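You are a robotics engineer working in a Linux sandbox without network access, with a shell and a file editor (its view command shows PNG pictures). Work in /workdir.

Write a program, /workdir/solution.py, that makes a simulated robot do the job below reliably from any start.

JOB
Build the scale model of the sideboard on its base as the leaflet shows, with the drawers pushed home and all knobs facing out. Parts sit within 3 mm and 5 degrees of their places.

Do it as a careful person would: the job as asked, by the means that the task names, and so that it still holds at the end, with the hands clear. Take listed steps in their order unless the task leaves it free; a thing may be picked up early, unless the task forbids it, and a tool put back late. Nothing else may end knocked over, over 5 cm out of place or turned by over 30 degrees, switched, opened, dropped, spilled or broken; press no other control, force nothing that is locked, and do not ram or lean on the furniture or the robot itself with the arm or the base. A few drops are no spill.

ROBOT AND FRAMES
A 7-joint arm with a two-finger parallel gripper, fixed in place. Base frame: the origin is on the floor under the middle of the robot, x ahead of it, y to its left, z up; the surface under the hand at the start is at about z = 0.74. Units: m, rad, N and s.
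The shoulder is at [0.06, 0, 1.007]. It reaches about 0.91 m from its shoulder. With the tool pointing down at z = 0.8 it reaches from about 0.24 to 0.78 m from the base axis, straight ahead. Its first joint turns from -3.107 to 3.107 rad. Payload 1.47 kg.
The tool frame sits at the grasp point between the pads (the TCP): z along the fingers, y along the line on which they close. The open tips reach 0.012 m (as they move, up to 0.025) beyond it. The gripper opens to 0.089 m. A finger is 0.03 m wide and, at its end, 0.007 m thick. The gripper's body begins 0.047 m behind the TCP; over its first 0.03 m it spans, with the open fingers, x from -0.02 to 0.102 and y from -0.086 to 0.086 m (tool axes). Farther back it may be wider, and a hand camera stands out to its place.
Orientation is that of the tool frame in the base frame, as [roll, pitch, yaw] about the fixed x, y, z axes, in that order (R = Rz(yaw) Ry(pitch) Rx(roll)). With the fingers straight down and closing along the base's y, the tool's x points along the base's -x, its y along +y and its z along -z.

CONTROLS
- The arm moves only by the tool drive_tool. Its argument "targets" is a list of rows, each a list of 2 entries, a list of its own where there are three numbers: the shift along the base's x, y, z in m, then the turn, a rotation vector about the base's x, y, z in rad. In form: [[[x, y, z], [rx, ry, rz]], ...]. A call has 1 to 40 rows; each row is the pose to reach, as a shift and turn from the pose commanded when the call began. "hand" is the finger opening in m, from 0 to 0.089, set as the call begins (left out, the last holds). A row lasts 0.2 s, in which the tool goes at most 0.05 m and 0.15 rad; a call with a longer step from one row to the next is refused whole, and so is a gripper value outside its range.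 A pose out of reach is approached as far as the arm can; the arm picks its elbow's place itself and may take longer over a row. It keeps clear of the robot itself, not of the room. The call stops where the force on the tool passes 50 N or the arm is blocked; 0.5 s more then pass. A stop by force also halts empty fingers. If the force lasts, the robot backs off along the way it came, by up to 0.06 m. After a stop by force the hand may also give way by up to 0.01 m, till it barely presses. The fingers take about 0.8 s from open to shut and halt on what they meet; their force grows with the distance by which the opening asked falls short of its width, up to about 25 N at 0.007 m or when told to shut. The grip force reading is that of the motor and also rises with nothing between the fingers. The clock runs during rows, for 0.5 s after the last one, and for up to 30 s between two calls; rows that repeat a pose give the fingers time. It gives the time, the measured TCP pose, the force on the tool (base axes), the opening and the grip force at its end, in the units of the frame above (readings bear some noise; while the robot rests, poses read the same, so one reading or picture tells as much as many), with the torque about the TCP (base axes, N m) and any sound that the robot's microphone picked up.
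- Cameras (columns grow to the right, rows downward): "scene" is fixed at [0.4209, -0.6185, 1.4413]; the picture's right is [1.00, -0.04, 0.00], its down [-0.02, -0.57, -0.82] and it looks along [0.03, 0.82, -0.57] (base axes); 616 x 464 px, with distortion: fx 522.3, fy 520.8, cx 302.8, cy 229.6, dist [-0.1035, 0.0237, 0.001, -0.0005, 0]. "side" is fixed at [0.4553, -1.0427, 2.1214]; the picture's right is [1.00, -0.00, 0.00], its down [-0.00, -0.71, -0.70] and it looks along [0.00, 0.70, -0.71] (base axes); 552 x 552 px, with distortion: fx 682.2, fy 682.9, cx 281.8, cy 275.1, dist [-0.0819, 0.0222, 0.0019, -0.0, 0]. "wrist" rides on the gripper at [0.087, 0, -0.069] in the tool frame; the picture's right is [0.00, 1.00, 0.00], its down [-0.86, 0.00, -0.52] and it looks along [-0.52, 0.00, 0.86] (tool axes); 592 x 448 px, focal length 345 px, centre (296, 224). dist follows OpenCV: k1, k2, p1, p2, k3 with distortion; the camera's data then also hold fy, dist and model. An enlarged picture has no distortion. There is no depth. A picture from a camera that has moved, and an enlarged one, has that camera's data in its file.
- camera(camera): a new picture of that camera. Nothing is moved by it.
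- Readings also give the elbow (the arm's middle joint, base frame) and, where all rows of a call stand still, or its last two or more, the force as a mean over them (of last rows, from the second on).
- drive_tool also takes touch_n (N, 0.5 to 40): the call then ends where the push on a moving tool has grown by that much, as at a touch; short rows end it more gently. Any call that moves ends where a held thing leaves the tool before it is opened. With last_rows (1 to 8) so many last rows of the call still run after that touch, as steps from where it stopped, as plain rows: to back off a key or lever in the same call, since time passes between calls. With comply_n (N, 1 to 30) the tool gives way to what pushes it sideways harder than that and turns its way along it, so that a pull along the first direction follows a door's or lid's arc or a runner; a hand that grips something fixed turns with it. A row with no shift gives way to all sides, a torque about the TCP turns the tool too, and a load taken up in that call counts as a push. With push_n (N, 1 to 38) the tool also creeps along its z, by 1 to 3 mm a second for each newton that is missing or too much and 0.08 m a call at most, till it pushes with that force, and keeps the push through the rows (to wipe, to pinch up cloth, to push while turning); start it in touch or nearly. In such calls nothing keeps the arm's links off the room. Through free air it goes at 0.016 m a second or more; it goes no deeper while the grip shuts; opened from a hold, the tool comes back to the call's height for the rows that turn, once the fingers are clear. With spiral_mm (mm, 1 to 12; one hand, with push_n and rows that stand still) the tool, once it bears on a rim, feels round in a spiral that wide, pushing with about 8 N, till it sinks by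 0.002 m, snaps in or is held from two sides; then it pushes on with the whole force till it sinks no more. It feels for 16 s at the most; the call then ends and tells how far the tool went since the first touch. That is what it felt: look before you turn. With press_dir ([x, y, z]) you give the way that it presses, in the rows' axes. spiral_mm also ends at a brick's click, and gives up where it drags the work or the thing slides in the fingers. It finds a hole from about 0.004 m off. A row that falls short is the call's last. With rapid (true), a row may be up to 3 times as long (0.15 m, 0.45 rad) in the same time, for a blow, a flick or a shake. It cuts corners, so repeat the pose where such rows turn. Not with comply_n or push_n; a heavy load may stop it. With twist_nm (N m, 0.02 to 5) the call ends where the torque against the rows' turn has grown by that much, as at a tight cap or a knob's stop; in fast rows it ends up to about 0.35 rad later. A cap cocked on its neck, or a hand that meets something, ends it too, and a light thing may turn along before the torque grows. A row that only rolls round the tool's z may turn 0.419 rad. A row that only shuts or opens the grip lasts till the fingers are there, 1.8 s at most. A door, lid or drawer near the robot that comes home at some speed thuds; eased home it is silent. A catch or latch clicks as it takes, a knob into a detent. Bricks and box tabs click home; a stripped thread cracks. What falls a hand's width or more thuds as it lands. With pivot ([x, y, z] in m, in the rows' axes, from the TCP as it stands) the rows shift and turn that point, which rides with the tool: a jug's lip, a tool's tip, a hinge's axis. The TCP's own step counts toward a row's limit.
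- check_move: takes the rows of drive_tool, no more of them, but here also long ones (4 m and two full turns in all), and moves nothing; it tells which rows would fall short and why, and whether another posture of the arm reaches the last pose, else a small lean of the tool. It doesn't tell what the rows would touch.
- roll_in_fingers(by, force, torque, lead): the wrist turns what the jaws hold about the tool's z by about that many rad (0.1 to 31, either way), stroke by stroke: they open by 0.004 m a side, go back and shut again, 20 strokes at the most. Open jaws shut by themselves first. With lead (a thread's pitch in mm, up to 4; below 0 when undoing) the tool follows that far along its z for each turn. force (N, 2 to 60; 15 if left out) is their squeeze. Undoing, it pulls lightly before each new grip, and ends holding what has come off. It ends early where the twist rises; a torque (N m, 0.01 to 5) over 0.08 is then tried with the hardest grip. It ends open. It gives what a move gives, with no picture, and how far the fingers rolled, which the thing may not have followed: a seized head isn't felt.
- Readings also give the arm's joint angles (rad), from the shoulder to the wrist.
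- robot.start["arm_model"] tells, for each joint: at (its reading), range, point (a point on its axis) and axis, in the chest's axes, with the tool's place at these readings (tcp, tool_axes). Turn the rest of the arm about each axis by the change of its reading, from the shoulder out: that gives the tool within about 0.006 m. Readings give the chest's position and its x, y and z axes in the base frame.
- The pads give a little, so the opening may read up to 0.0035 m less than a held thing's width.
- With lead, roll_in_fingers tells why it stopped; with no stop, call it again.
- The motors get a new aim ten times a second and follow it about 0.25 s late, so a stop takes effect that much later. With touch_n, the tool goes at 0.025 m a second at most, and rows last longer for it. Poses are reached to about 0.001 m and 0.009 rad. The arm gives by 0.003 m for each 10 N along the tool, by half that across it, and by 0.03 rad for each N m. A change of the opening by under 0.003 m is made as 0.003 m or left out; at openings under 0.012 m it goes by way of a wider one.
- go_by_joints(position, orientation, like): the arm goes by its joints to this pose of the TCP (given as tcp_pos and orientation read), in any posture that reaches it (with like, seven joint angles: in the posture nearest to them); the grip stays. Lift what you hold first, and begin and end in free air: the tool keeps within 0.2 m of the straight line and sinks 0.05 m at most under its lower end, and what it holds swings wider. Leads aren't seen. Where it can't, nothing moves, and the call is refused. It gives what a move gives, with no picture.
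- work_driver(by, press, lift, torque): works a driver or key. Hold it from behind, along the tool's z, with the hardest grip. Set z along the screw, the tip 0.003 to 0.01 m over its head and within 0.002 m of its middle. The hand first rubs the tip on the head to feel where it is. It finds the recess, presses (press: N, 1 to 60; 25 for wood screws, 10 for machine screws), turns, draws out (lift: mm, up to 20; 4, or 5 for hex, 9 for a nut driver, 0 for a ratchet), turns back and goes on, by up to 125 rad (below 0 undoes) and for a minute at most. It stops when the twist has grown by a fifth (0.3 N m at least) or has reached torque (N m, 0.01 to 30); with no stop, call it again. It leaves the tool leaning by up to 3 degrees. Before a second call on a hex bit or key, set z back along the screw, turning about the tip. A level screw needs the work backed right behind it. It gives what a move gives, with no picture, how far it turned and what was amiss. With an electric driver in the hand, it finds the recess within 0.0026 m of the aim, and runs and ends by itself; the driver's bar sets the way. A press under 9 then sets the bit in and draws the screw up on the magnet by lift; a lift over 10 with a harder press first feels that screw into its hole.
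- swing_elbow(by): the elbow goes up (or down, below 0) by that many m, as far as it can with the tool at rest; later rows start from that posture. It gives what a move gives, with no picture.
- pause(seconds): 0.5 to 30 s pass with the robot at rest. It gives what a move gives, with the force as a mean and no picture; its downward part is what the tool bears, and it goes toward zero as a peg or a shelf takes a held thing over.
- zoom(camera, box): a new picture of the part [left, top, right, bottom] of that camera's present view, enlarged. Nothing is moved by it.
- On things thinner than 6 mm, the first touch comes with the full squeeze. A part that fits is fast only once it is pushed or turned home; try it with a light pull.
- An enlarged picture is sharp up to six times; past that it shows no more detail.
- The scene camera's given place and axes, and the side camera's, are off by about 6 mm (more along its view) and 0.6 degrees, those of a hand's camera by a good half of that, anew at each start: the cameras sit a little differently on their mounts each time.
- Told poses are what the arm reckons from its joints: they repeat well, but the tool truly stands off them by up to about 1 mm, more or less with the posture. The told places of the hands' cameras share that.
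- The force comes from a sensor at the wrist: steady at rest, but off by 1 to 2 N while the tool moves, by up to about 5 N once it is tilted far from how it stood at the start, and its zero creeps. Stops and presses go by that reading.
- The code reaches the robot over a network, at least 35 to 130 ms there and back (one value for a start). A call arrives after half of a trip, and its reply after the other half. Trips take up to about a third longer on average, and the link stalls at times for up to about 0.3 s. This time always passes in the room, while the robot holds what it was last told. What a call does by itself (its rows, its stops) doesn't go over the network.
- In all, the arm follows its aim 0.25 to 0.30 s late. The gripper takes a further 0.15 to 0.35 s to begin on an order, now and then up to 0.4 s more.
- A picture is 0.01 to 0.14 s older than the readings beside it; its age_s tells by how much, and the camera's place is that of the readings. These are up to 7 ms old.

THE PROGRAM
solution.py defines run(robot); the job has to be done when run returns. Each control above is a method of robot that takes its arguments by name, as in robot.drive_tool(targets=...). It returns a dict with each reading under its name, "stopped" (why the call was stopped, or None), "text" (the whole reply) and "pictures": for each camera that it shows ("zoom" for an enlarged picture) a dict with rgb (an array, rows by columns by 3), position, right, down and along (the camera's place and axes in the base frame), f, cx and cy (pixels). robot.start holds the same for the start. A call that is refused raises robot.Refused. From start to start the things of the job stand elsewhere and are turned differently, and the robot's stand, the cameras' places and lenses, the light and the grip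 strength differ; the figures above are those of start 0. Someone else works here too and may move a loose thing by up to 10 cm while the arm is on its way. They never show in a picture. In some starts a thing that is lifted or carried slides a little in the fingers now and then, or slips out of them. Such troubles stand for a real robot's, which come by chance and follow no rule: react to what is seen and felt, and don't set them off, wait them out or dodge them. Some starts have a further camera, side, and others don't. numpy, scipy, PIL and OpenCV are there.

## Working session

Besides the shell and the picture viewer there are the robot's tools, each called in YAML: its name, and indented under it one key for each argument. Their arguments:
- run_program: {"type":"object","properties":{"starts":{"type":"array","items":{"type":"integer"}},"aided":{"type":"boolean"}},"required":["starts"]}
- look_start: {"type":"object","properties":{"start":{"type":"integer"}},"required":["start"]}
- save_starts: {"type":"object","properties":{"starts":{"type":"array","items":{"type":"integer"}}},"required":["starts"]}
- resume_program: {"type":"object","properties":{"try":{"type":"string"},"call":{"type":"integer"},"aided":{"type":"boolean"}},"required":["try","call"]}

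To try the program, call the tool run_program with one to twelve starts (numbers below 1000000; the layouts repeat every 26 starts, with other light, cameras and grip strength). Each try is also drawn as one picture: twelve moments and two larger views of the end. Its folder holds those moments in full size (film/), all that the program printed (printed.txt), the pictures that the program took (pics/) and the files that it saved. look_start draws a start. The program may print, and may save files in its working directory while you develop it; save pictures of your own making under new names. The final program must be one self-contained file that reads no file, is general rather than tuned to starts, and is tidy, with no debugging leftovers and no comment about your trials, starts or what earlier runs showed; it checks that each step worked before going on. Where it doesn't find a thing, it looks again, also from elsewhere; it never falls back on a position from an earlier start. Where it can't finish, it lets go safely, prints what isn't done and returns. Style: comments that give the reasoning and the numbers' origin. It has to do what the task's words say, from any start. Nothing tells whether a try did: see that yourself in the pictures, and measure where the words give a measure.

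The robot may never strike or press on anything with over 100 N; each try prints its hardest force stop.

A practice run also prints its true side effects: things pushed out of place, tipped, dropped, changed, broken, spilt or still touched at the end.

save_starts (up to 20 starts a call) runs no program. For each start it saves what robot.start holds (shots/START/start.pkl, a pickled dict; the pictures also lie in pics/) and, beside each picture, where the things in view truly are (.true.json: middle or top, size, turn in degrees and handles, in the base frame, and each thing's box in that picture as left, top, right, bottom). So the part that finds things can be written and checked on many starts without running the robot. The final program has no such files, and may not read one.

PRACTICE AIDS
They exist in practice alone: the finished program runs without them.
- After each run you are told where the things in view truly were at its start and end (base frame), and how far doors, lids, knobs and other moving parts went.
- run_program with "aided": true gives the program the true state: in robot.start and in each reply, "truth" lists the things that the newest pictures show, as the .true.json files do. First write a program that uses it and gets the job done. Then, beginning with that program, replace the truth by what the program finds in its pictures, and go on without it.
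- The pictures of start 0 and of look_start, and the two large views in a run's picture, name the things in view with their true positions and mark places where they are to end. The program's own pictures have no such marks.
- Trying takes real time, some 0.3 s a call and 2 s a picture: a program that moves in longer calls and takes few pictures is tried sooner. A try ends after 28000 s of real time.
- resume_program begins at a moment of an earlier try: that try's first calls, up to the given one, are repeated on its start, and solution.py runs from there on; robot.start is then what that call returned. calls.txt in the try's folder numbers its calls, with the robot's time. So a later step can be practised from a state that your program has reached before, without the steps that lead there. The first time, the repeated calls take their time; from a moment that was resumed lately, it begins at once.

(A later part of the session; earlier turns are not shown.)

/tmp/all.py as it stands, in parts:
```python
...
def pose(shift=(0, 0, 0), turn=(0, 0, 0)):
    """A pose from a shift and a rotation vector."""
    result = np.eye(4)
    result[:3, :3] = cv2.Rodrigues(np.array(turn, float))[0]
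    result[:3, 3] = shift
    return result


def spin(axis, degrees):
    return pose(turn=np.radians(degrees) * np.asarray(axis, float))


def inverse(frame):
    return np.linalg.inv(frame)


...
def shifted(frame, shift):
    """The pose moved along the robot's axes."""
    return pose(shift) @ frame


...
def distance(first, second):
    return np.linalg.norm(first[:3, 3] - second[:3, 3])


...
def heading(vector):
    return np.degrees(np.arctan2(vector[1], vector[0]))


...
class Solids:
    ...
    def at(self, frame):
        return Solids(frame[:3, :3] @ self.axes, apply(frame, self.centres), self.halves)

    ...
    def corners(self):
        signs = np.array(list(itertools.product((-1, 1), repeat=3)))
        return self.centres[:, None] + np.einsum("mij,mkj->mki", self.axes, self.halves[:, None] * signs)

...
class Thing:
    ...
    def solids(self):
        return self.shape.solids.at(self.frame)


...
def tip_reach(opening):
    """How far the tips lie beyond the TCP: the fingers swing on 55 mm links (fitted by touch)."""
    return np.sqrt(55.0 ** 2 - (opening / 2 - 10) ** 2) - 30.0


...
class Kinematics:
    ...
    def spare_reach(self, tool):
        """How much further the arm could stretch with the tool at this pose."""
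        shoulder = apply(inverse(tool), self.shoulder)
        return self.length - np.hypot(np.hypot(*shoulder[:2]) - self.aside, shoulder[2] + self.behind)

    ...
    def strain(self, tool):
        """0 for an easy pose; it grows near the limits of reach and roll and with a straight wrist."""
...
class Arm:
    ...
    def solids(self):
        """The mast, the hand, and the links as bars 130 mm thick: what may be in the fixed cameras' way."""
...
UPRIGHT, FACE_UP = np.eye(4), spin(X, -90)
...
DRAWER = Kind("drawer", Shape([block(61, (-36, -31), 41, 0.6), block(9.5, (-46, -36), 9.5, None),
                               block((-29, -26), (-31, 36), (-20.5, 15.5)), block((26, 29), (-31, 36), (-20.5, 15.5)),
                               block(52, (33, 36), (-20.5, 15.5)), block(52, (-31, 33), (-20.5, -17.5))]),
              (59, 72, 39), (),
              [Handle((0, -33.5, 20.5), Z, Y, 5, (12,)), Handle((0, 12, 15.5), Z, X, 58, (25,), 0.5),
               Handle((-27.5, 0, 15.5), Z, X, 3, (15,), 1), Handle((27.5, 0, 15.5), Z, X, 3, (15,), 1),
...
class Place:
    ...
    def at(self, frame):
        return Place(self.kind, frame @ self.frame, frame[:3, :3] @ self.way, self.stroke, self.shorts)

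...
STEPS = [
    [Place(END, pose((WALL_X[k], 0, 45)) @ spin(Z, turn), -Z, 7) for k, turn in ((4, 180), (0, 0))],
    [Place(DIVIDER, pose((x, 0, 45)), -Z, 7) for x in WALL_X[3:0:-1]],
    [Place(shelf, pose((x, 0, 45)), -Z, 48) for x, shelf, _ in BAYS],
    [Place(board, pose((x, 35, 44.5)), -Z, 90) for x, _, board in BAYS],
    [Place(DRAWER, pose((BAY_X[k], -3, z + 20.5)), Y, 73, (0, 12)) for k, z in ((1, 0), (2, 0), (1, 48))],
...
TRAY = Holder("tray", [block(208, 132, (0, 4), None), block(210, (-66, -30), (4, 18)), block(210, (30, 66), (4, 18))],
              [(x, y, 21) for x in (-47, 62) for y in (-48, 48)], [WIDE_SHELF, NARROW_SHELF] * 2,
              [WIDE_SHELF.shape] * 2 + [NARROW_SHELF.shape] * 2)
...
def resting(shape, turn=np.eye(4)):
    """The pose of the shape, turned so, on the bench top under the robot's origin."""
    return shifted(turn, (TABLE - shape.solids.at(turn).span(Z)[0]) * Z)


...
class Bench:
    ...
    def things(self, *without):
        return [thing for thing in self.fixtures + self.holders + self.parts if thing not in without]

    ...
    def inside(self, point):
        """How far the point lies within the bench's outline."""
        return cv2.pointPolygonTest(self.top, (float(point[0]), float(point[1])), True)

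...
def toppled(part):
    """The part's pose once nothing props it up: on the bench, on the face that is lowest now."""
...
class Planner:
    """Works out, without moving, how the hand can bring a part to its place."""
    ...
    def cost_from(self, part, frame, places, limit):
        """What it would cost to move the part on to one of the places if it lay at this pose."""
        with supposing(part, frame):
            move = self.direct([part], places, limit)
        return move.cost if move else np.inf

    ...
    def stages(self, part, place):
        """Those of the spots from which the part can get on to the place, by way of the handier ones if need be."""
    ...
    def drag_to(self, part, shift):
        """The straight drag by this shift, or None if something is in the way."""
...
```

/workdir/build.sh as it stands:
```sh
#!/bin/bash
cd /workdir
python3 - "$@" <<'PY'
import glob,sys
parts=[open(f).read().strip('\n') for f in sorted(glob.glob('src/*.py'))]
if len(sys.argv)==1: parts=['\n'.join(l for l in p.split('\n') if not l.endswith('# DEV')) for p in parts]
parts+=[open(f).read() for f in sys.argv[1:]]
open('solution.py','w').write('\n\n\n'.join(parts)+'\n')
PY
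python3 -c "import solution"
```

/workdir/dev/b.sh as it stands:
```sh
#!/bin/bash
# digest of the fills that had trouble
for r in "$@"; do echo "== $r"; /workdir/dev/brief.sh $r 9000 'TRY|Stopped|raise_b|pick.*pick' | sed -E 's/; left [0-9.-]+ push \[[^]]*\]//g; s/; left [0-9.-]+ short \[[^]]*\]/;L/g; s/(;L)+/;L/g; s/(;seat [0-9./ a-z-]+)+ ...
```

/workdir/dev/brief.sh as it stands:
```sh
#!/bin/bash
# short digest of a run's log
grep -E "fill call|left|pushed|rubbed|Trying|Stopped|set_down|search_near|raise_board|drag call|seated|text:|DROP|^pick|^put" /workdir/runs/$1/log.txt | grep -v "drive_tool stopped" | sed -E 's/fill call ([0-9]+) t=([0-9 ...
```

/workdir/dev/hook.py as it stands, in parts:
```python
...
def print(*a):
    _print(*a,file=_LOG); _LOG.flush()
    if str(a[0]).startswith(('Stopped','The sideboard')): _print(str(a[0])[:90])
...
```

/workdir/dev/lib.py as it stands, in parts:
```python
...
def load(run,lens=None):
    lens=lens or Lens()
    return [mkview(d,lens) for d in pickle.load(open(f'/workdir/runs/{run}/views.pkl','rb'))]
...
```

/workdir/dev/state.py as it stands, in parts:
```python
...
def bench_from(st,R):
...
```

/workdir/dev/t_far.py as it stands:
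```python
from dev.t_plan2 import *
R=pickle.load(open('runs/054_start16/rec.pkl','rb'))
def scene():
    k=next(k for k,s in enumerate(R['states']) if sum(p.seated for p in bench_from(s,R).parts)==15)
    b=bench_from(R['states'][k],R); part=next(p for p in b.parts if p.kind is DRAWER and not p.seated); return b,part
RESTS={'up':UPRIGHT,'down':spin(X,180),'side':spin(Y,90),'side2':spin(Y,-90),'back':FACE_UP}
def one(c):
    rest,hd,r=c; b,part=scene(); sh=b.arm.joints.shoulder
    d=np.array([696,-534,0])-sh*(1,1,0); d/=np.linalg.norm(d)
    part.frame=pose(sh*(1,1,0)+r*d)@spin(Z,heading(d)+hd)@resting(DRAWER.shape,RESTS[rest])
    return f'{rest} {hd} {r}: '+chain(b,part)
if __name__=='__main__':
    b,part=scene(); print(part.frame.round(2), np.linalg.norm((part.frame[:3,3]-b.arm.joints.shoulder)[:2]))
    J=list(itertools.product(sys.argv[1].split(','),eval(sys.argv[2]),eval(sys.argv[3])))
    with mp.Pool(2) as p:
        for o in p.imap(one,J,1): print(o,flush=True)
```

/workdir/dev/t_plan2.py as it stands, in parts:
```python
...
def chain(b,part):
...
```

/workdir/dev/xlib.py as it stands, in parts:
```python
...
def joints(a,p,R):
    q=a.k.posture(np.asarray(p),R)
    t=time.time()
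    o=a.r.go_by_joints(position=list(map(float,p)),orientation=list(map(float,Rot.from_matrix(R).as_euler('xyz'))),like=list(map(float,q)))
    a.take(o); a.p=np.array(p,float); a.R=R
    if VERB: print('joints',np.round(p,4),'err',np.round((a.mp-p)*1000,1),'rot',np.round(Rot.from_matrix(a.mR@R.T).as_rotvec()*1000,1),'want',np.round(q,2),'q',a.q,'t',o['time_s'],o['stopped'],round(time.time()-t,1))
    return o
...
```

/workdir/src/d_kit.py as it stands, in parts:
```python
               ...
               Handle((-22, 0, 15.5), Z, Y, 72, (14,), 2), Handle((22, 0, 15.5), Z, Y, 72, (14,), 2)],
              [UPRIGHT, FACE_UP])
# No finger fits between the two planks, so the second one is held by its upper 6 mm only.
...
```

```bash
cd /workdir; cat > /tmp/r.py <<'E'
from dev.t_far import *
b,part=scene(); j=b.arm.joints; print(j.length,j.behind,j.aside,j.shoulder)
for z in (750,780,800):
  for roll in (0,90,150):
    out=[]
    for lean in (0,15,30,45,55,60,65):
        best=0
        for r in range(700,920,2):
            t=pose((*j.shoulder[:2],z))@pose((r,0,0))@spin(Y,-lean)@spin(Z,roll)@spin(X,180)@pose(-tip_reach(0)*Z)
            if j.spare_reach(t)>2 and j.strain(t)<np.inf: best=r
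        out.append(best)
    print(z,roll,out)
E
dev/py /tmp/r.py 2>&1 | tail -12; W=300 dev/b.sh 053_start16 2>/dev/null | tail -5; cat runs/053_start16/calls.txt | wc -l
```

```text
648.7666582427928 246.74960461136357 76.00593808470369 [ 6.0000e+01 -1.7600e-01  1.0071e+03]
750 0 [722, 790, 844, 880, 0, 0, 0]
750 90 [722, 790, 844, 880, 0, 0, 0]
750 150 [722, 790, 844, 880, 0, 0, 0]
780 0 [720, 790, 846, 884, 898, 0, 0]
780 90 [720, 790, 846, 884, 898, 0, 0]
780 150 [720, 790, 846, 884, 898, 0, 0]
800 0 [718, 788, 846, 888, 902, 0, 0]
800 90 [718, 788, 846, 888, 902, 0, 0]
800 150 [718, 788, 846, 888, 902, 0, 0]
== 053_start16
679
```

```bash
cd /workdir; cat > /tmp/r.py <<'E'
from dev.t_far import *
import sys
b,part=scene(); sh=b.arm.joints.shoulder
d=np.array([696,-534,0])-sh*(1,1,0); d/=np.linalg.norm(d)
part.frame=pose(sh*(1,1,0)+830*d)@spin(Z,heading(d)+int(sys.argv[1]))@resting(DRAWER.shape,RESTS['side'])
pl=Planner(b.arm.joints,b)
place=next(q for q in (p.at(b.base.frame) for st in STEPS for p in st if p.kind is part.kind) if not any(o.seated and distance(o.frame,q.frame)<3 for o in b.parts))
goals=[place]
for st in pl.stages(part,place): goals+=st; print(len(st))
im=np.full((900,900,3),255,np.uint8)
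def px(p): return np.int32(np.c_[450-p[:,1]*0.55,850-p[:,0]*0.9*0.55/0.9-200])
for g in b.green: cv2.circle(im,tuple(px(g[None])[0].tolist()),1,(0,200,0),-1)
for t in b.things():
    for c in t.solids().corners(): cv2.polylines(im,[cv2.convexHull(px(c))],True,(0,0,255) if t is part else (0,0,0))
cv2.circle(im,tuple(px(sh[None])[0].tolist()),5,(255,0,0),-1)
cv2.imwrite('v/a.png',im)
for angle in range(-90,270,45):
    way=(b.base.frame@spin(Z,angle))[:3,0]; out=[]
    for length in (30,45,65,90,120,160,210):
        dr=pl.drag_to(part,length*way)
        out.append('-' if not dr else '%.1f'%pl.cost_from(part,shifted(toppled(part),(length-10)*way),goals,20))
    print(angle,round(float(way@d),2),out)
E
dev/py /tmp/r.py 0 2>&1 | tail -12
```

```text
60
37
-90 -0.77 ['inf', 'inf', 'inf', 'inf', 'inf', 'inf', '-']
-45 -0.09 ['inf', 'inf', 'inf', 'inf', 'inf', 'inf', 'inf']
0 0.64 ['inf', 'inf', 'inf', '-', '-', '-', '-']
45 1.0 ['inf', 'inf', '-', '-', '-', '-', '-']
90 0.77 ['inf', 'inf', '-', '-', '-', '-', '-']
135 0.09 ['inf', 'inf', 'inf', '-', '-', '-', '-']
180 -0.64 ['inf', 'inf', 'inf', 'inf', 'inf', 'inf', '-']
225 -1.0 ['inf', 'inf', 'inf', 'inf', 'inf', 'inf', 'inf']
```

View /workdir/v/a.png

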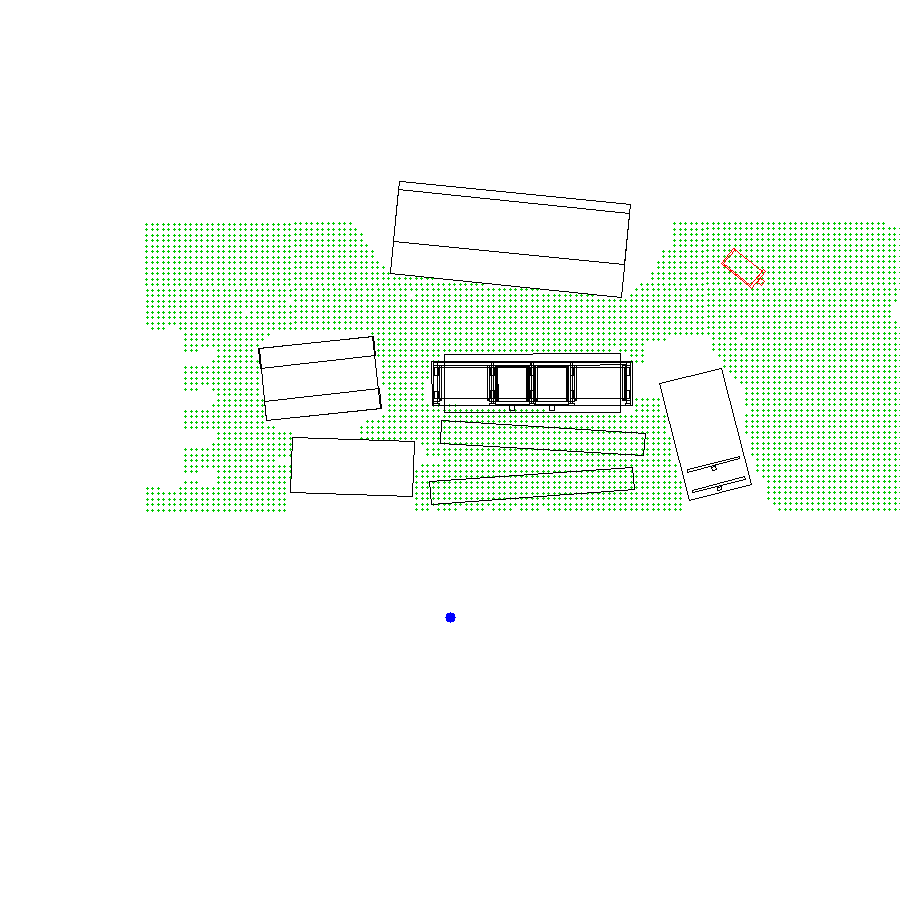

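```bash
cd /workdir; cat > /tmp/e.py <<'E'
from dev.ed import *
sub(D,'''              [UPRIGHT, FACE_UP])''','''              [UPRIGHT, FACE_UP, spin(Y, 90), spin(Y, -90)])''')
E
PYTHONPATH=. python3 /tmp/e.py; (timeout 1500 dev/py -m dev.t_far side,side2,down,back,up "range(0,360,45)" "[835]" > /tmp/far.txt 2>&1 &) ; sleep 400; cat /tmp/far.txt
```

```text
[[-1.0000e+00 -8.0000e-02 -0.0000e+00  6.6781e+02]
 [ 8.0000e-02 -1.0000e+00  0.0000e+00 -5.4699e+02]
 [-0.0000e+00  0.0000e+00  1.0000e+00  7.6043e+02]
 [ 0.0000e+00  0.0000e+00  0.0000e+00  1.0000e+00]] 817.5797996324951
side 0 835: lying w72 d20 c3.5 30>30 10s | place w5 d12 c1.5 60>30 0s
side 45 835: lying w72 d20 c5.0 60>60 10s | place w5 d12 c1.5 60>30 0s
side 90 835: drag 120/0 19s | stage w3 d15 c4.0 30>60 1s | place w5 d12 c0.0 0>0 0s
side 135 835: stage w3 d15 c4.0 30>60 1s | place w5 d12 c0.0 0>0 0s
side 180 835: lying w5 d12 c3.0 30>30 11s | place w5 d12 c1.5 60>30 0s
side 225 835: place w5 d12 c3.0 30>60 0s
side 270 835: drag 120/0 19s | place w5 d12 c3.0 30>60 0s
side 315 835: drag 45/0 19s | lying w72 d20 c3.5 30>30 11s | place w5 d12 c1.5 60>30 0s
side2 0 835: lying w5 d12 c3.0 30>30 16s | place w5 d12 c1.5 60>30 0s
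side2 45 835: stage w3 d15 c3.2 45>45 1s | place w5 d12 c0.0 0>0 0s
side2 90 835: drag 120/0 18s | stage w3 d15 c3.2 45>45 1s | place w5 d12 c0.0 0>0 0s
side2 135 835: drag 45/0 19s | lying w72 d20 c3.5 30>30 15s | place w5 d12 c1.5 60>30 0s
side2 180 835: lying w72 d20 c3.5 30>30 15s | place w5 d12 c1.5 60>30 0s
side2 225 835: lying w72 d20 c5.0 60>60 15s | place w5 d12 c1.5 60>30 0s
side2 270 835: drag 120/0 18s | stage w5 d12 c3.0 30>60 1s | place w5 d12 c0.0 0>0 0s
side2 315 835: stage w5 d12 c3.0 30>60 1s | place w5 d12 c0.0 0>0 0s
down 0 835: drag 160/0 19s | lying w58 d25 c3.5 30>60 7s | stage w58 d25 c2.0 60>30 1s | place w5 d12 c0.0 0>0 0s
down 45 835: drag 65/0 19s | lying w58 d25 c3.5 30>60 7s | stage w58 d25 c2.0 60>30 1s | place w5 d12 c0.0 0>0 0s
down 90 835: NONE 20s
down 135 835: drag 65/0 19s | lying w58 d25 c3.5 30>60 6s | stage w58 d25 c2.0 60>30 1s | place w5 d12 c0.0 0>0 0s
down 180 835: drag 160/0 18s | lying w58 d25 c5.0 60>30 7s | stage w58 d25 c2.0 60>30 1s | place w5 d12 c0.0 0>0 0s
down 225 835: NONE 19s
down 270 835: NONE 19s
down 315 835: NONE 19s
back 0 835: drag 160/0 19s | stage w61 d14 c3.5 30>60 1s | place w5 d12 c0.0 0>0 0s
back 45 835: stage w3 d15 c4.0 30>60 1s | place w5 d12 c0.0 0>0 0s
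back 90 835: lying w3 d15 c4.0 30>30 7s | stage w58 d25 c2.0 60>30 1s | place w5 d12 c0.0 0>0 0s
back 135 835: stage w3 d15 c2.5 60>30 1s | place w5 d12 c0.0 0>0 0s
back 180 835: drag 160/0 18s | stage w3 d15 c2.5 60>30 1s | place w5 d12 c0.0 0>0 0s
back 225 835: drag 45/0 19s | lying w61 d14 c3.5 30>30 7s | stage w58 d25 c2.0 60>30 1s | place w5 d12 c0.0 0>0 0s
back 270 835: lying w61 d14 c3.5 30>30 7s | stage w58 d25 c2.0 60>30 1s | place w5 d12 c0.0 0>0 0s
back 315 835: lying w61 d14 c5.0 60>60 7s | stage w3 d15 c2.5 60>30 1s | place w5 d12 c0.0 0>0 0s
up 0 835: place w5 d12 c1.5 30>30 0s
up 45 835: stage w3 d15 c3.2 45>45 1s | place w5 d12 c0.0 0>0 0s
up 90 835: stage w58 d25 c2.0 30>30 1s | place w5 d12 c0.0 0>0 0s
up 135 835: stage w3 d15 c3.2 45>45 1s | place w5 d12 c0.0 0>0 0s
up 180 835: place w5 d12 c1.5 30>30 0s
up 225 835: place w5 d12 c2.2 45>45 0s
up 270 835: stage w3 d15 c2.5 30>30 1s | place w5 d12 c0.0 0>0 0s
up 315 835: stage w3 d15 c3.2 45>45 1s | place w5 d12 c0.0 0>0 0s
```

```bash
cd /workdir; cat > /tmp/e.py <<'E'
from dev.ed import *
sub(D,'''              [UPRIGHT, FACE_UP, spin(Y, 90), spin(Y, -90)])''','''              # Upside down it slopes, since its front is 5 mm higher than its back.
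              [UPRIGHT, FACE_UP, spin(Y, 90), spin(Y, -90), spin(X, 184.3)])''')
E
PYTHONPATH=. python3 /tmp/e.py; sed -i "s/'down':spin(X,180)/'down':spin(X,184.3)/" dev/t_far.py; timeout 500 dev/py -m dev.t_far down "range(0,360,45)" "[835]" | tail -8
cat > dev/t_far2.py <<'E'
from dev.t_plan2 import *
R=pickle.load(open('runs/054_start17/rec.pkl','rb'))
def one(c):
    name,hd,where=c; kind=globals()[name]
    b=bench_from(R['states'][6],R); sh=b.arm.joints.shoulder
    parts=[p for p in b.parts if p.kind is kind and not p.seated]
    part=max(parts,key=lambda p:np.linalg.norm(p.frame[:2,3]-sh[:2])); tray=next(h for h in b.holders if h.kind is TRAY)
    loc=inverse(tray.frame)@part.frame; sy=np.sign(loc[1,3]); x=loc[0,3]
    if where=='far': f=tray.frame@pose((x,sy*125,3))@spin(Z,hd)
    if where=='end': f=tray.frame@pose((np.sign(x)*165,sy*48,3))@spin(Z,hd)
    if where=='tilt':   # leaning from the bench on the rail's outer edge
        f=tray.frame@pose((x,sy*66,18))@spin(X,-sy*25)@pose((0,sy*(42.6-(28 if hd==0 else kind.size[0]/2)),3))@spin(Z,hd)
    if where=='mid': f=tray.frame@pose((x,sy*30,18))@spin(X,sy*20)@pose((0,-sy*(41-(28 if hd==0 else kind.size[0]/2)),3))@spin(Z,hd)
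    part.frame=f
    return f'{name} {where} {hd} r{np.linalg.norm(f[:2,3]-sh[:2]):.0f} in{b.inside(f[:3,3]):.0f}: '+chain(b,part)
if __name__=='__main__':
    J=[(n,h,w) for n in ('WIDE_SHELF','NARROW_SHELF') for w,hs in (('far',(0,45,90,135)),('end',(0,45,90,135)),('tilt',(0,90)),('mid',(0,90))) for h in hs]
    with mp.Pool(2) as p:
        for o in p.imap(one,J,1): print(o,flush=True)
E
timeout 400 dev/py -m dev.t_far2
```

```text
down 0 835: drag 160/0 28s | lying w58 d25 c3.5 30>60 7s | stage w58 d25 c2.0 60>30 1s | place w5 d12 c0.0 0>0 0s
down 45 835: drag 65/0 28s | lying w58 d25 c3.5 30>60 7s | stage w58 d25 c2.0 60>30 1s | place w5 d12 c0.0 0>0 0s
down 90 835: lying w61 d14 c5.0 26>60 7s | stage w3 d15 c2.5 60>30 1s | place w5 d12 c0.0 0>0 0s
down 135 835: drag 65/0 28s | lying w58 d25 c3.5 30>60 8s | stage w58 d25 c2.0 60>30 1s | place w5 d12 c0.0 0>0 0s
down 180 835: drag 160/0 28s | lying w58 d25 c5.0 60>30 8s | stage w58 d25 c2.0 60>30 1s | place w5 d12 c0.0 0>0 0s
down 225 835: drag 45/0 27s | stage w58 d25 c3.5 30>34 20s | lying w58 d25 c3.5 26>60 7s | stage w58 d25 c2.0 60>30 1s | place w5 d12 c0.0 0>0 0s
down 270 835: stage w58 d25 c3.5 34>34 21s | lying w58 d25 c3.5 26>60 7s | stage w58 d25 c2.0 60>30 1s | place w5 d12 c0.0 0>0 0s
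down 315 835: stage w58 d25 c4.2 49>49 20s | lying w58 d25 c3.5 26>60 7s | stage w58 d25 c2.0 60>30 1s | place w5 d12 c0.0 0>0 0s
WIDE_SHELF far 0 r849 in48: NONE 4s
WIDE_SHELF far 45 r849 in48: NONE 3s
WIDE_SHELF far 90 r849 in48: stage w56 d5 c3.2 45>45 0s | place w56 d10 c0.0 0>0 0s
WIDE_SHELF far 135 r849 in48: drag 30/0 3s | drag 30/0 3s | drag 30/0 3s | drag 30/0 3s | drag 30/0 3s | drag 30/0 3s | drag 30/0 3s | drag 30/0 3s
WIDE_SHELF end 0 r808 in158: drag 90/0 5s | place w56 d5 c1.9 18>18 0s
WIDE_SHELF end 45 r808 in158: drag 90/0 6s | place w56 d5 c2.5 30>30 0s
WIDE_SHELF end 90 r808 in158: place w56 d5 c2.5 30>30 0s
WIDE_SHELF end 135 r808 in158: place w56 d5 c2.5 30>30 0s
WIDE_SHELF tilt 0 r806 in90: NONE 4s
WIDE_SHELF tilt 90 r790 in105: stage w56 d10 c3.8 20>45 0s | place w56 d10 c0.0 0>0 0s
WIDE_SHELF mid 0 r743 in150: NONE 3s
WIDE_SHELF mid 90 r759 in135: place w56 d5 c1.4 12>8 0s
NARROW_SHELF far 0 r834 in13: drag 30/0 4s | stage w61 d5 c3.5 30>30 0s | place w56 d10 c0.0 0>0 0s
NARROW_SHELF far 45 r834 in13: NONE 3s
NARROW_SHELF far 90 r834 in13: stage w56 d5 c4.0 30>30 0s | place w56 d10 c0.0 0>0 0s
NARROW_SHELF far 135 r834 in13: NONE 3s
NARROW_SHELF end 0 r756 in53: drag 45/0 3s | place w56 d5 c1.4 8>8 0s
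NARROW_SHELF end 45 r756 in53: stage w56 d5 c3.2 45>45 0s | place w56 d10 c0.0 0>0 0s
NARROW_SHELF end 90 r756 in53: drag 45/0 4s | stage w61 d5 c2.4 8>8 0s | place w56 d10 c0.0 0>0 0s
NARROW_SHELF end 135 r756 in53: drag 30/0 4s | stage w61 d5 c3.5 30>30 0s | place w56 d10 c0.0 0>0 0s
NARROW_SHELF tilt 0 r790 in55: stage w61 d5 c4.2 20>45 0s | place w56 d10 c0.0 0>0 0s
NARROW_SHELF tilt 90 r788 in57: stage w56 d10 c2.2 20>45 0s | place w56 d10 c0.0 0>0 0s
NARROW_SHELF mid 0 r726 in116: stage w61 d5 c2.0 20>0 1s | place w56 d10 c0.0 0>0 0s
NARROW_SHELF mid 90 r729 in113: place w56 d5 c1.0 20>0 0s
```

```bash
cd /workdir; for f in src/*.py; do awk 'length>120 && !/# DEV$/ {print FILENAME":"NR}' $f; done; ./build.sh dev/hook.py; cp -r src /tmp/src_v12
```

```text
(no output)
```

run_program:
  starts: [14,251,257,258,236,244,256]

```text
start 14: the program ran to its end; ended at 950 s after 634 calls; force stops 0; side effects: none; picture: runs/057_start14/film.png
truly, at the start (base frame, m): model end middle [0.094, 0.476, 0.8], turned -36.0 degrees; model divider middle [0.057, 0.503, 0.8], turned -36.0 degrees; model divider middle [0.131, 0.449, 0.8], turned -36.0 degrees; model divider middle [0.206, 0.395, 0.8], turned -36.0 degrees; model end middle [0.169, 0.421, 0.8], turned 144.0 degrees; wide model shelf middle [0.162, 0.613, 0.761], turned -48.0 degrees; wide model backboard middle [0.613, 0.09, 0.793], turned -37.0 degrees; narrow model shelf middle [0.235, 0.532, 0.761], turned -48.0 degrees; narrow model backboard middle [0.567, 0.029, 0.793], turned -37.0 degrees; narrow model shelf middle [0.306, 0.596, 0.761], turned -48.0 degrees; narrow model backboard middle [0.59, 0.059, 0.793], turned -37.0 degrees; wide model shelf middle [0.233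, 0.677, 0.761], turned -48.0 degrees; wide model backboard middle [0.636, 0.12, 0.793], turned -37.0 degrees; model drawer middle [0.723, -0.145, 0.76], turned -176.0 degrees; model drawer middle [0.752, -0.016, 0.76], turned -37.0 degrees; model drawer middle [0.754, 0.142, 0.76], turned 120.0 degrees
truly, at the end (base frame, m): model end middle [0.328, 0.43, 0.817], turned -45.0 degrees; model divider middle [0.5, 0.257, 0.817], turned -45.0 degrees; model divider middle [0.449, 0.308, 0.817], turned -45.0 degrees; model divider middle [0.398, 0.359, 0.817], turned -45.0 degrees; model end middle [0.571, 0.186, 0.817], turned 135.0 degrees; wide model shelf middle [0.363, 0.395, 0.817], turned -45.0 degrees; wide model backboard middle [0.387, 0.42, 0.817], turned -45.0 degrees; narrow model shelf middle [0.424, 0.333, 0.817], turned -45.0 degrees; narrow model backboard middle [0.449, 0.359, 0.817], turned -45.0 degrees; narrow model shelf middle [0.475, 0.283, 0.817], turned -45.0 degrees; narrow model backboard middle [0.499, 0.308, 0.817], turned -45.0 degrees; wide model shelf middle [0.537, 0.221, 0.817], turned -45.0 degrees; wide model backboard middle [0.561, 0.246, 0.817], turned -45.0 degrees; model drawer middle [0.418, 0.328, 0.792], turned -45.0 degrees; model drawer middle [0.469, 0.277, 0.792], turned -45.0 degrees; model drawer middle [0.418, 0.327, 0.84], turned -45.0 degrees
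The sideboard is built.
end t=950 cpu=99

start 251: the program ran to its end; ended at 943 s after 619 calls; force stops 0; side effects: none; picture: runs/057_start251/film.png
truly, at the start (base frame, m): model end middle [0.028, 0.549, 0.8], turned -56.0 degrees; model divider middle [0.003, 0.587, 0.8], turned -56.0 degrees; model divider middle [0.054, 0.511, 0.8], turned -56.0 degrees; model divider middle [0.106, 0.434, 0.8], turned -56.0 degrees; model end middle [0.08, 0.472, 0.8], turned 124.0 degrees; wide model shelf middle [0.201, 0.667, 0.761], turned -26.0 degrees; wide model backboard middle [0.619, 0.095, 0.793], turned -58.0 degrees; narrow model shelf middle [0.298, 0.618, 0.761], turned -26.0 degrees; narrow model backboard middle [0.555, 0.054, 0.793], turned -58.0 degrees; narrow model shelf middle [0.341, 0.704, 0.761], turned -26.0 degrees; narrow model backboard middle [0.587, 0.074, 0.793], turned -58.0 degrees; wide model shelf middle [0.243, 0.753, 0.761], turned -26.0 degrees; wide model backboard middle [0.651, 0.115, 0.793], turned -58.0 degrees; model drawer middle [0.694, -0.09, 0.76], turned -66.0 degrees; model drawer middle [0.747, 0.162, 0.76], turned 36.0 degrees; model drawer middle [0.839, 0.059, 0.76], turned 55.0 degrees
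truly, at the end (base frame, m): model end middle [0.292, 0.465, 0.817], turned -45.0 degrees; model divider middle [0.363, 0.394, 0.817], turned -45.0 degrees; model divider middle [0.414, 0.343, 0.817], turned -45.0 degrees; model divider middle [0.465, 0.292, 0.817], turned -45.0 degrees; model end middle [0.536, 0.222, 0.817], turned 135.0 degrees; wide model shelf middle [0.327, 0.43, 0.817], turned -45.0 degrees; wide model backboard middle [0.525, 0.281, 0.817], turned 135.0 degrees; narrow model shelf middle [0.389, 0.369, 0.817], turned -45.0 degrees; narrow model backboard middle [0.464, 0.343, 0.817], turned 135.0 degrees; narrow model shelf middle [0.44, 0.318, 0.817], turned -45.0 degrees; narrow model backboard middle [0.413, 0.394, 0.817], turned 135.0 degrees; wide model shelf middle [0.501, 0.257, 0.817], turned 135.0 degrees; wide model backboard middle [0.351, 0.455, 0.817], turned 135.0 degrees; model drawer middle [0.383, 0.363, 0.792], turned -45.0 degrees; model drawer middle [0.434, 0.312, 0.792], turned -45.0 degrees; model drawer middle [0.382, 0.363, 0.84], turned -45.0 degrees
The sideboard is built.
end t=943 cpu=105

start 257: the program ran to its end; ended at 1136 s after 707 calls; force stops 0; side effects: none; picture: runs/057_start257/film.png
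truly, at the start (base frame, m): model end middle [0.066, 0.609, 0.8], turned -39.0 degrees; model divider middle [0.031, 0.638, 0.8], turned -39.0 degrees; model divider middle [0.102, 0.58, 0.8], turned -39.0 degrees; model divider middle [0.174, 0.523, 0.8], turned -39.0 degrees; model end middle [0.139, 0.551, 0.8], turned 141.0 degrees; wide model shelf middle [0.182, 0.726, 0.761], turned -51.0 degrees; wide model backboard middle [0.649, 0.261, 0.793], turned -45.0 degrees; narrow model shelf middle [0.251, 0.641, 0.761], turned -51.0 degrees; narrow model backboard middle [0.596, 0.207, 0.793], turned -45.0 degrees; narrow model shelf middle [0.325, 0.701, 0.761], turned -51.0 degrees; narrow model backboard middle [0.622, 0.234, 0.793], turned -45.0 degrees; wide model shelf middle [0.257, 0.786, 0.761], turned -51.0 degrees; wide model backboard middle [0.676, 0.288, 0.793], turned -45.0 degrees; model drawer middle [0.694, 0.079, 0.76], turned -49.0 degrees; model drawer middle [0.744, 0.172, 0.76], turned 47.0 degrees; model drawer middle [0.777, 0.317, 0.76], turned 72.0 degrees
truly, at the end (base frame, m): model end middle [0.328, 0.571, 0.817], turned -45.0 degrees; model divider middle [0.5, 0.399, 0.817], turned -45.0 degrees; model divider middle [0.449, 0.45, 0.817], turned -45.0 degrees; model divider middle [0.398, 0.5, 0.817], turned -45.0 degrees; model end middle [0.571, 0.328, 0.817], turned 135.0 degrees; wide model shelf middle [0.362, 0.537, 0.817], turned -45.0 degrees; wide model backboard middle [0.387, 0.561, 0.817], turned -45.0 degrees; narrow model shelf middle [0.424, 0.475, 0.817], turned -45.0 degrees; narrow model backboard middle [0.449, 0.5, 0.817], turned -45.0 degrees; narrow model shelf middle [0.475, 0.424, 0.817], turned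 -45.0 degrees; narrow model backboard middle [0.499, 0.449, 0.817], turned -45.0 degrees; wide model shelf middle [0.536, 0.363, 0.817], turned -45.0 degrees; wide model backboard middle [0.561, 0.387, 0.817], turned -45.0 degrees; model drawer middle [0.418, 0.469, 0.792], turned -45.0 degrees; model drawer middle [0.469, 0.418, 0.792], turned -45.0 degrees; model drawer middle [0.418, 0.469, 0.84], turned -45.0 degrees
The sideboard is built.
end t=1136 cpu=255

start 258: the program ran to its end; ended at 1926 s after 1077 calls; force stops 0; side effects: none; picture: runs/057_start258/film.png
truly, at the start (base frame, m): model end middle [0.408, 0.542, 0.8], turned -95.0 degrees; model divider middle [0.412, 0.587, 0.8], turned -95.0 degrees; model divider middle [0.404, 0.496, 0.8], turned -95.0 degrees; model divider middle [0.395, 0.404, 0.8], turned -95.0 degrees; model end middle [0.4, 0.449, 0.8], turned 85.0 degrees; wide model shelf middle [0.568, 0.566, 0.761], turned -90.0 degrees; wide model backboard middle [0.654, -0.141, 0.793], turned -88.0 degrees; narrow model shelf middle [0.567, 0.457, 0.761], turned -90.0 degrees; narrow model backboard middle [0.578, -0.144, 0.793], turned -88.0 degrees; narrow model shelf middle [0.663, 0.456, 0.761], turned -90.0 degrees; narrow model backboard middle [0.616, -0.142, 0.793], turned -88.0 degrees; wide model shelf middle [0.664, 0.565, 0.761], turned -90.0 degrees; wide model backboard middle [0.692, -0.139, 0.793], turned -88.0 degrees; model drawer middle [0.358, -0.255, 0.76], turned -64.0 degrees; model drawer middle [0.48, -0.294, 0.76], turned 99.0 degrees; model drawer middle [0.628, -0.321, 0.76], turned 57.0 degrees
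truly, at the end (base frame, m): model end middle [0.535, 0.323, 0.817], turned -90.0 degrees; model divider middle [0.535, 0.222, 0.817], turned 90.0 degrees; model divider middle [0.535, 0.15, 0.817], turned -90.0 degrees; model divider middle [0.535, 0.079, 0.817], turned -90.0 degrees; model end middle [0.535, -0.022, 0.817], turned 90.0 degrees; wide model shelf middle [0.536, 0.273, 0.817], turned 90.0 degrees; wide model backboard middle [0.57, 0.274, 0.817], turned -90.0 degrees; narrow model shelf middle [0.536, 0.186, 0.817], turned -90.0 degrees; narrow model backboard middle [0.571, 0.187, 0.817], turned -90.0 degrees; narrow model shelf middle [0.536, 0.114, 0.817], turned -90.0 degrees; narrow model backboard middle [0.57, 0.115, 0.817], turned -90.0 degrees; wide model shelf middle [0.535, 0.027, 0.817], turned -90.0 degrees; wide model backboard middle [0.57, 0.028, 0.817], turned -90.0 degrees; model drawer middle [0.527, 0.187, 0.84], turned -90.0 degrees; model drawer middle [0.527, 0.115, 0.792], turned -90.0 degrees; model drawer middle [0.527, 0.186, 0.792], turned -90.0 degrees
Stopped: step 8 of the leaflet cannot be finished. Not in place: wide shelf, drawer.
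end t=1926 cpu=540

start 236: the program ran to its end; ended at 928 s after 645 calls; force stops 0; side effects: none; picture: runs/057_start236/film.png
truly, at the start (base frame, m): model end middle [0.07, 0.483, 0.8], turned -36.0 degrees; model divider middle [0.034, 0.51, 0.8], turned -36.0 degrees; model divider middle [0.108, 0.456, 0.8], turned -36.0 degrees; model divider middle [0.182, 0.401, 0.8], turned -36.0 degrees; model end middle [0.145, 0.428, 0.8], turned 144.0 degrees; wide model shelf middle [0.21, 0.569, 0.761], turned -36.0 degrees; wide model backboard middle [0.655, 0.113, 0.793], turned -45.0 degrees; narrow model shelf middle [0.298, 0.505, 0.761], turned -36.0 degrees; narrow model backboard middle [0.602, 0.06, 0.793], turned -45.0 degrees; narrow model shelf middle [0.355, 0.582, 0.761], turned -36.0 degrees; narrow model backboard middle [0.628, 0.087, 0.793], turned -45.0 degrees; wide model shelf middle [0.267, 0.647, 0.761], turned -36.0 degrees; wide model backboard middle [0.682, 0.14, 0.793], turned -45.0 degrees; model drawer middle [0.642, -0.103, 0.76], turned 52.0 degrees; model drawer middle [0.763, 0.189, 0.76], turned -164.0 degrees; model drawer middle [0.766, -0.031, 0.76], turned -100.0 degrees
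truly, at the end (base frame, m): model end middle [0.328, 0.429, 0.817], turned -45.0 degrees; model divider middle [0.5, 0.257, 0.817], turned -45.0 degrees; model divider middle [0.449, 0.308, 0.817], turned -45.0 degrees; model divider middle [0.398, 0.359, 0.817], turned -45.0 degrees; model end middle [0.571, 0.186, 0.817], turned 135.0 degrees; wide model shelf middle [0.362, 0.395, 0.817], turned -45.0 degrees; wide model backboard middle [0.387, 0.42, 0.817], turned -45.0 degrees; narrow model shelf middle [0.475, 0.283, 0.817], turned 135.0 degrees; narrow model backboard middle [0.449, 0.359, 0.817], turned -45.0 degrees; narrow model shelf middle [0.424, 0.333, 0.817], turned -45.0 degrees; narrow model backboard middle [0.499, 0.308, 0.817], turned -45.0 degrees; wide model shelf middle [0.537, 0.221, 0.817], turned -45.0 degrees; wide model backboard middle [0.561, 0.246, 0.817], turned -45.0 degrees; model drawer middle [0.418, 0.327, 0.792], turned -45.0 degrees; model drawer middle [0.418, 0.328, 0.84], turned -45.0 degrees; model drawer middle [0.469, 0.277, 0.792], turned -45.0 degrees
The sideboard is built.
end t=928 cpu=111

start 244: the program ran to its end; ended at 1044 s after 685 calls; force stops 0; side effects: none; picture: runs/057_start244/film.png
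truly, at the start (base frame, m): model end middle [0.043, 0.585, 0.8], turned -61.0 degrees; model divider middle [0.021, 0.625, 0.8], turned -61.0 degrees; model divider middle [0.065, 0.545, 0.8], turned -61.0 degrees; model divider middle [0.11, 0.464, 0.8], turned -61.0 degrees; model end middle [0.088, 0.504, 0.8], turned 119.0 degrees; wide model shelf middle [0.118, 0.705, 0.761], turned -41.0 degrees; wide model backboard middle [0.613, 0.155, 0.793], turned -56.0 degrees; narrow model shelf middle [0.2, 0.633, 0.761], turned -41.0 degrees; narrow model backboard middle [0.55, 0.112, 0.793], turned -56.0 degrees; narrow model shelf middle [0.263, 0.705, 0.761], turned -41.0 degrees; narrow model backboard middle [0.582, 0.133, 0.793], turned -56.0 degrees; wide model shelf middle [0.181, 0.777, 0.761], turned -41.0 degrees; wide model backboard middle [0.644, 0.176, 0.793], turned -56.0 degrees; model drawer middle [0.698, -0.002, 0.76], turned 132.0 degrees; model drawer middle [0.79, 0.084, 0.76], turned 44.0 degrees; model drawer middle [0.801, 0.342, 0.76], turned -92.0 degrees
truly, at the end (base frame, m): model end middle [0.292, 0.536, 0.817], turned -45.0 degrees; model divider middle [0.363, 0.465, 0.817], turned -45.0 degrees; model divider middle [0.414, 0.414, 0.817], turned -45.0 degrees; model divider middle [0.465, 0.363, 0.817], turned -45.0 degrees; model end middle [0.536, 0.292, 0.817], turned 135.0 degrees; wide model shelf middle [0.328, 0.501, 0.817], turned -45.0 degrees; wide model backboard middle [0.526, 0.352, 0.817], turned 135.0 degrees; narrow model shelf middle [0.389, 0.44, 0.817], turned -45.0 degrees; narrow model backboard middle [0.465, 0.413, 0.817], turned 135.0 degrees; narrow model shelf middle [0.439, 0.389, 0.817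], turned -45.0 degrees; narrow model backboard middle [0.413, 0.464, 0.817], turned 135.0 degrees; wide model shelf middle [0.502, 0.327, 0.817], turned -45.0 degrees; wide model backboard middle [0.352, 0.526, 0.817], turned 135.0 degrees; model drawer middle [0.383, 0.434, 0.792], turned -45.0 degrees; model drawer middle [0.433, 0.383, 0.792], turned -44.0 degrees; model drawer middle [0.383, 0.434, 0.84], turned -45.0 degrees
The sideboard is built.
end t=1044 cpu=110

start 256: the program ran to its end; ended at 937 s after 607 calls; force stops 0; side effects: none; picture: runs/057_start256/film.png
truly, at the start (base frame, m): model end middle [0.045, 0.591, 0.8], turned -35.0 degrees; model divider middle [0.008, 0.616, 0.8], turned -35.0 degrees; model divider middle [0.084, 0.564, 0.8], turned -35.0 degrees; model divider middle [0.159, 0.512, 0.8], turned -35.0 degrees; model end middle [0.122, 0.538, 0.8], turned 145.0 degrees; wide model shelf middle [0.18, 0.693, 0.761], turned -45.0 degrees; wide model backboard middle [0.615, 0.145, 0.793], turned -28.0 degrees; narrow model shelf middle [0.256, 0.615, 0.761], turned -45.0 degrees; narrow model backboard middle [0.579, 0.078, 0.793], turned -28.0 degrees; narrow model shelf middle [0.325, 0.683, 0.761], turned -45.0 degrees; narrow model backboard middle [0.597, 0.111, 0.793], turned -28.0 degrees; wide model shelf middle [0.248, 0.76, 0.761], turned -45.0 degrees; wide model backboard middle [0.633, 0.178, 0.793], turned -28.0 degrees; model drawer middle [0.685, -0.138, 0.76], turned 52.0 degrees; model drawer middle [0.718, -0.021, 0.76], turned -48.0 degrees; model drawer middle [0.851, 0.127, 0.76], turned -126.0 degrees
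truly, at the end (base frame, m): model end middle [0.328, 0.5, 0.817], turned -45.0 degrees; model divider middle [0.5, 0.328, 0.817], turned -45.0 degrees; model divider middle [0.449, 0.379, 0.817], turned -45.0 degrees; model divider middle [0.398, 0.43, 0.817], turned -45.0 degrees; model end middle [0.571, 0.257, 0.817], turned 135.0 degrees; wide model shelf middle [0.363, 0.466, 0.817], turned -45.0 degrees; wide model backboard middle [0.387, 0.491, 0.817], turned -45.0 degrees; narrow model shelf middle [0.424, 0.404, 0.817], turned -45.0 degrees; narrow model backboard middle [0.449, 0.429, 0.817], turned -45.0 degrees; narrow model shelf middle [0.475, 0.353, 0.817], turned -45.0 degrees; narrow model backboard middle [0.499, 0.378, 0.817], turned -45.0 degrees; wide model shelf middle [0.537, 0.292, 0.817], turned -45.0 degrees; wide model backboard middle [0.561, 0.317, 0.817], turned -45.0 degrees; model drawer middle [0.418, 0.399, 0.792], turned -45.0 degrees; model drawer middle [0.468, 0.348, 0.792], turned -45.0 degrees; model drawer middle [0.418, 0.398, 0.84], turned -45.0 degrees
The sideboard is built.
end t=937 cpu=104
```

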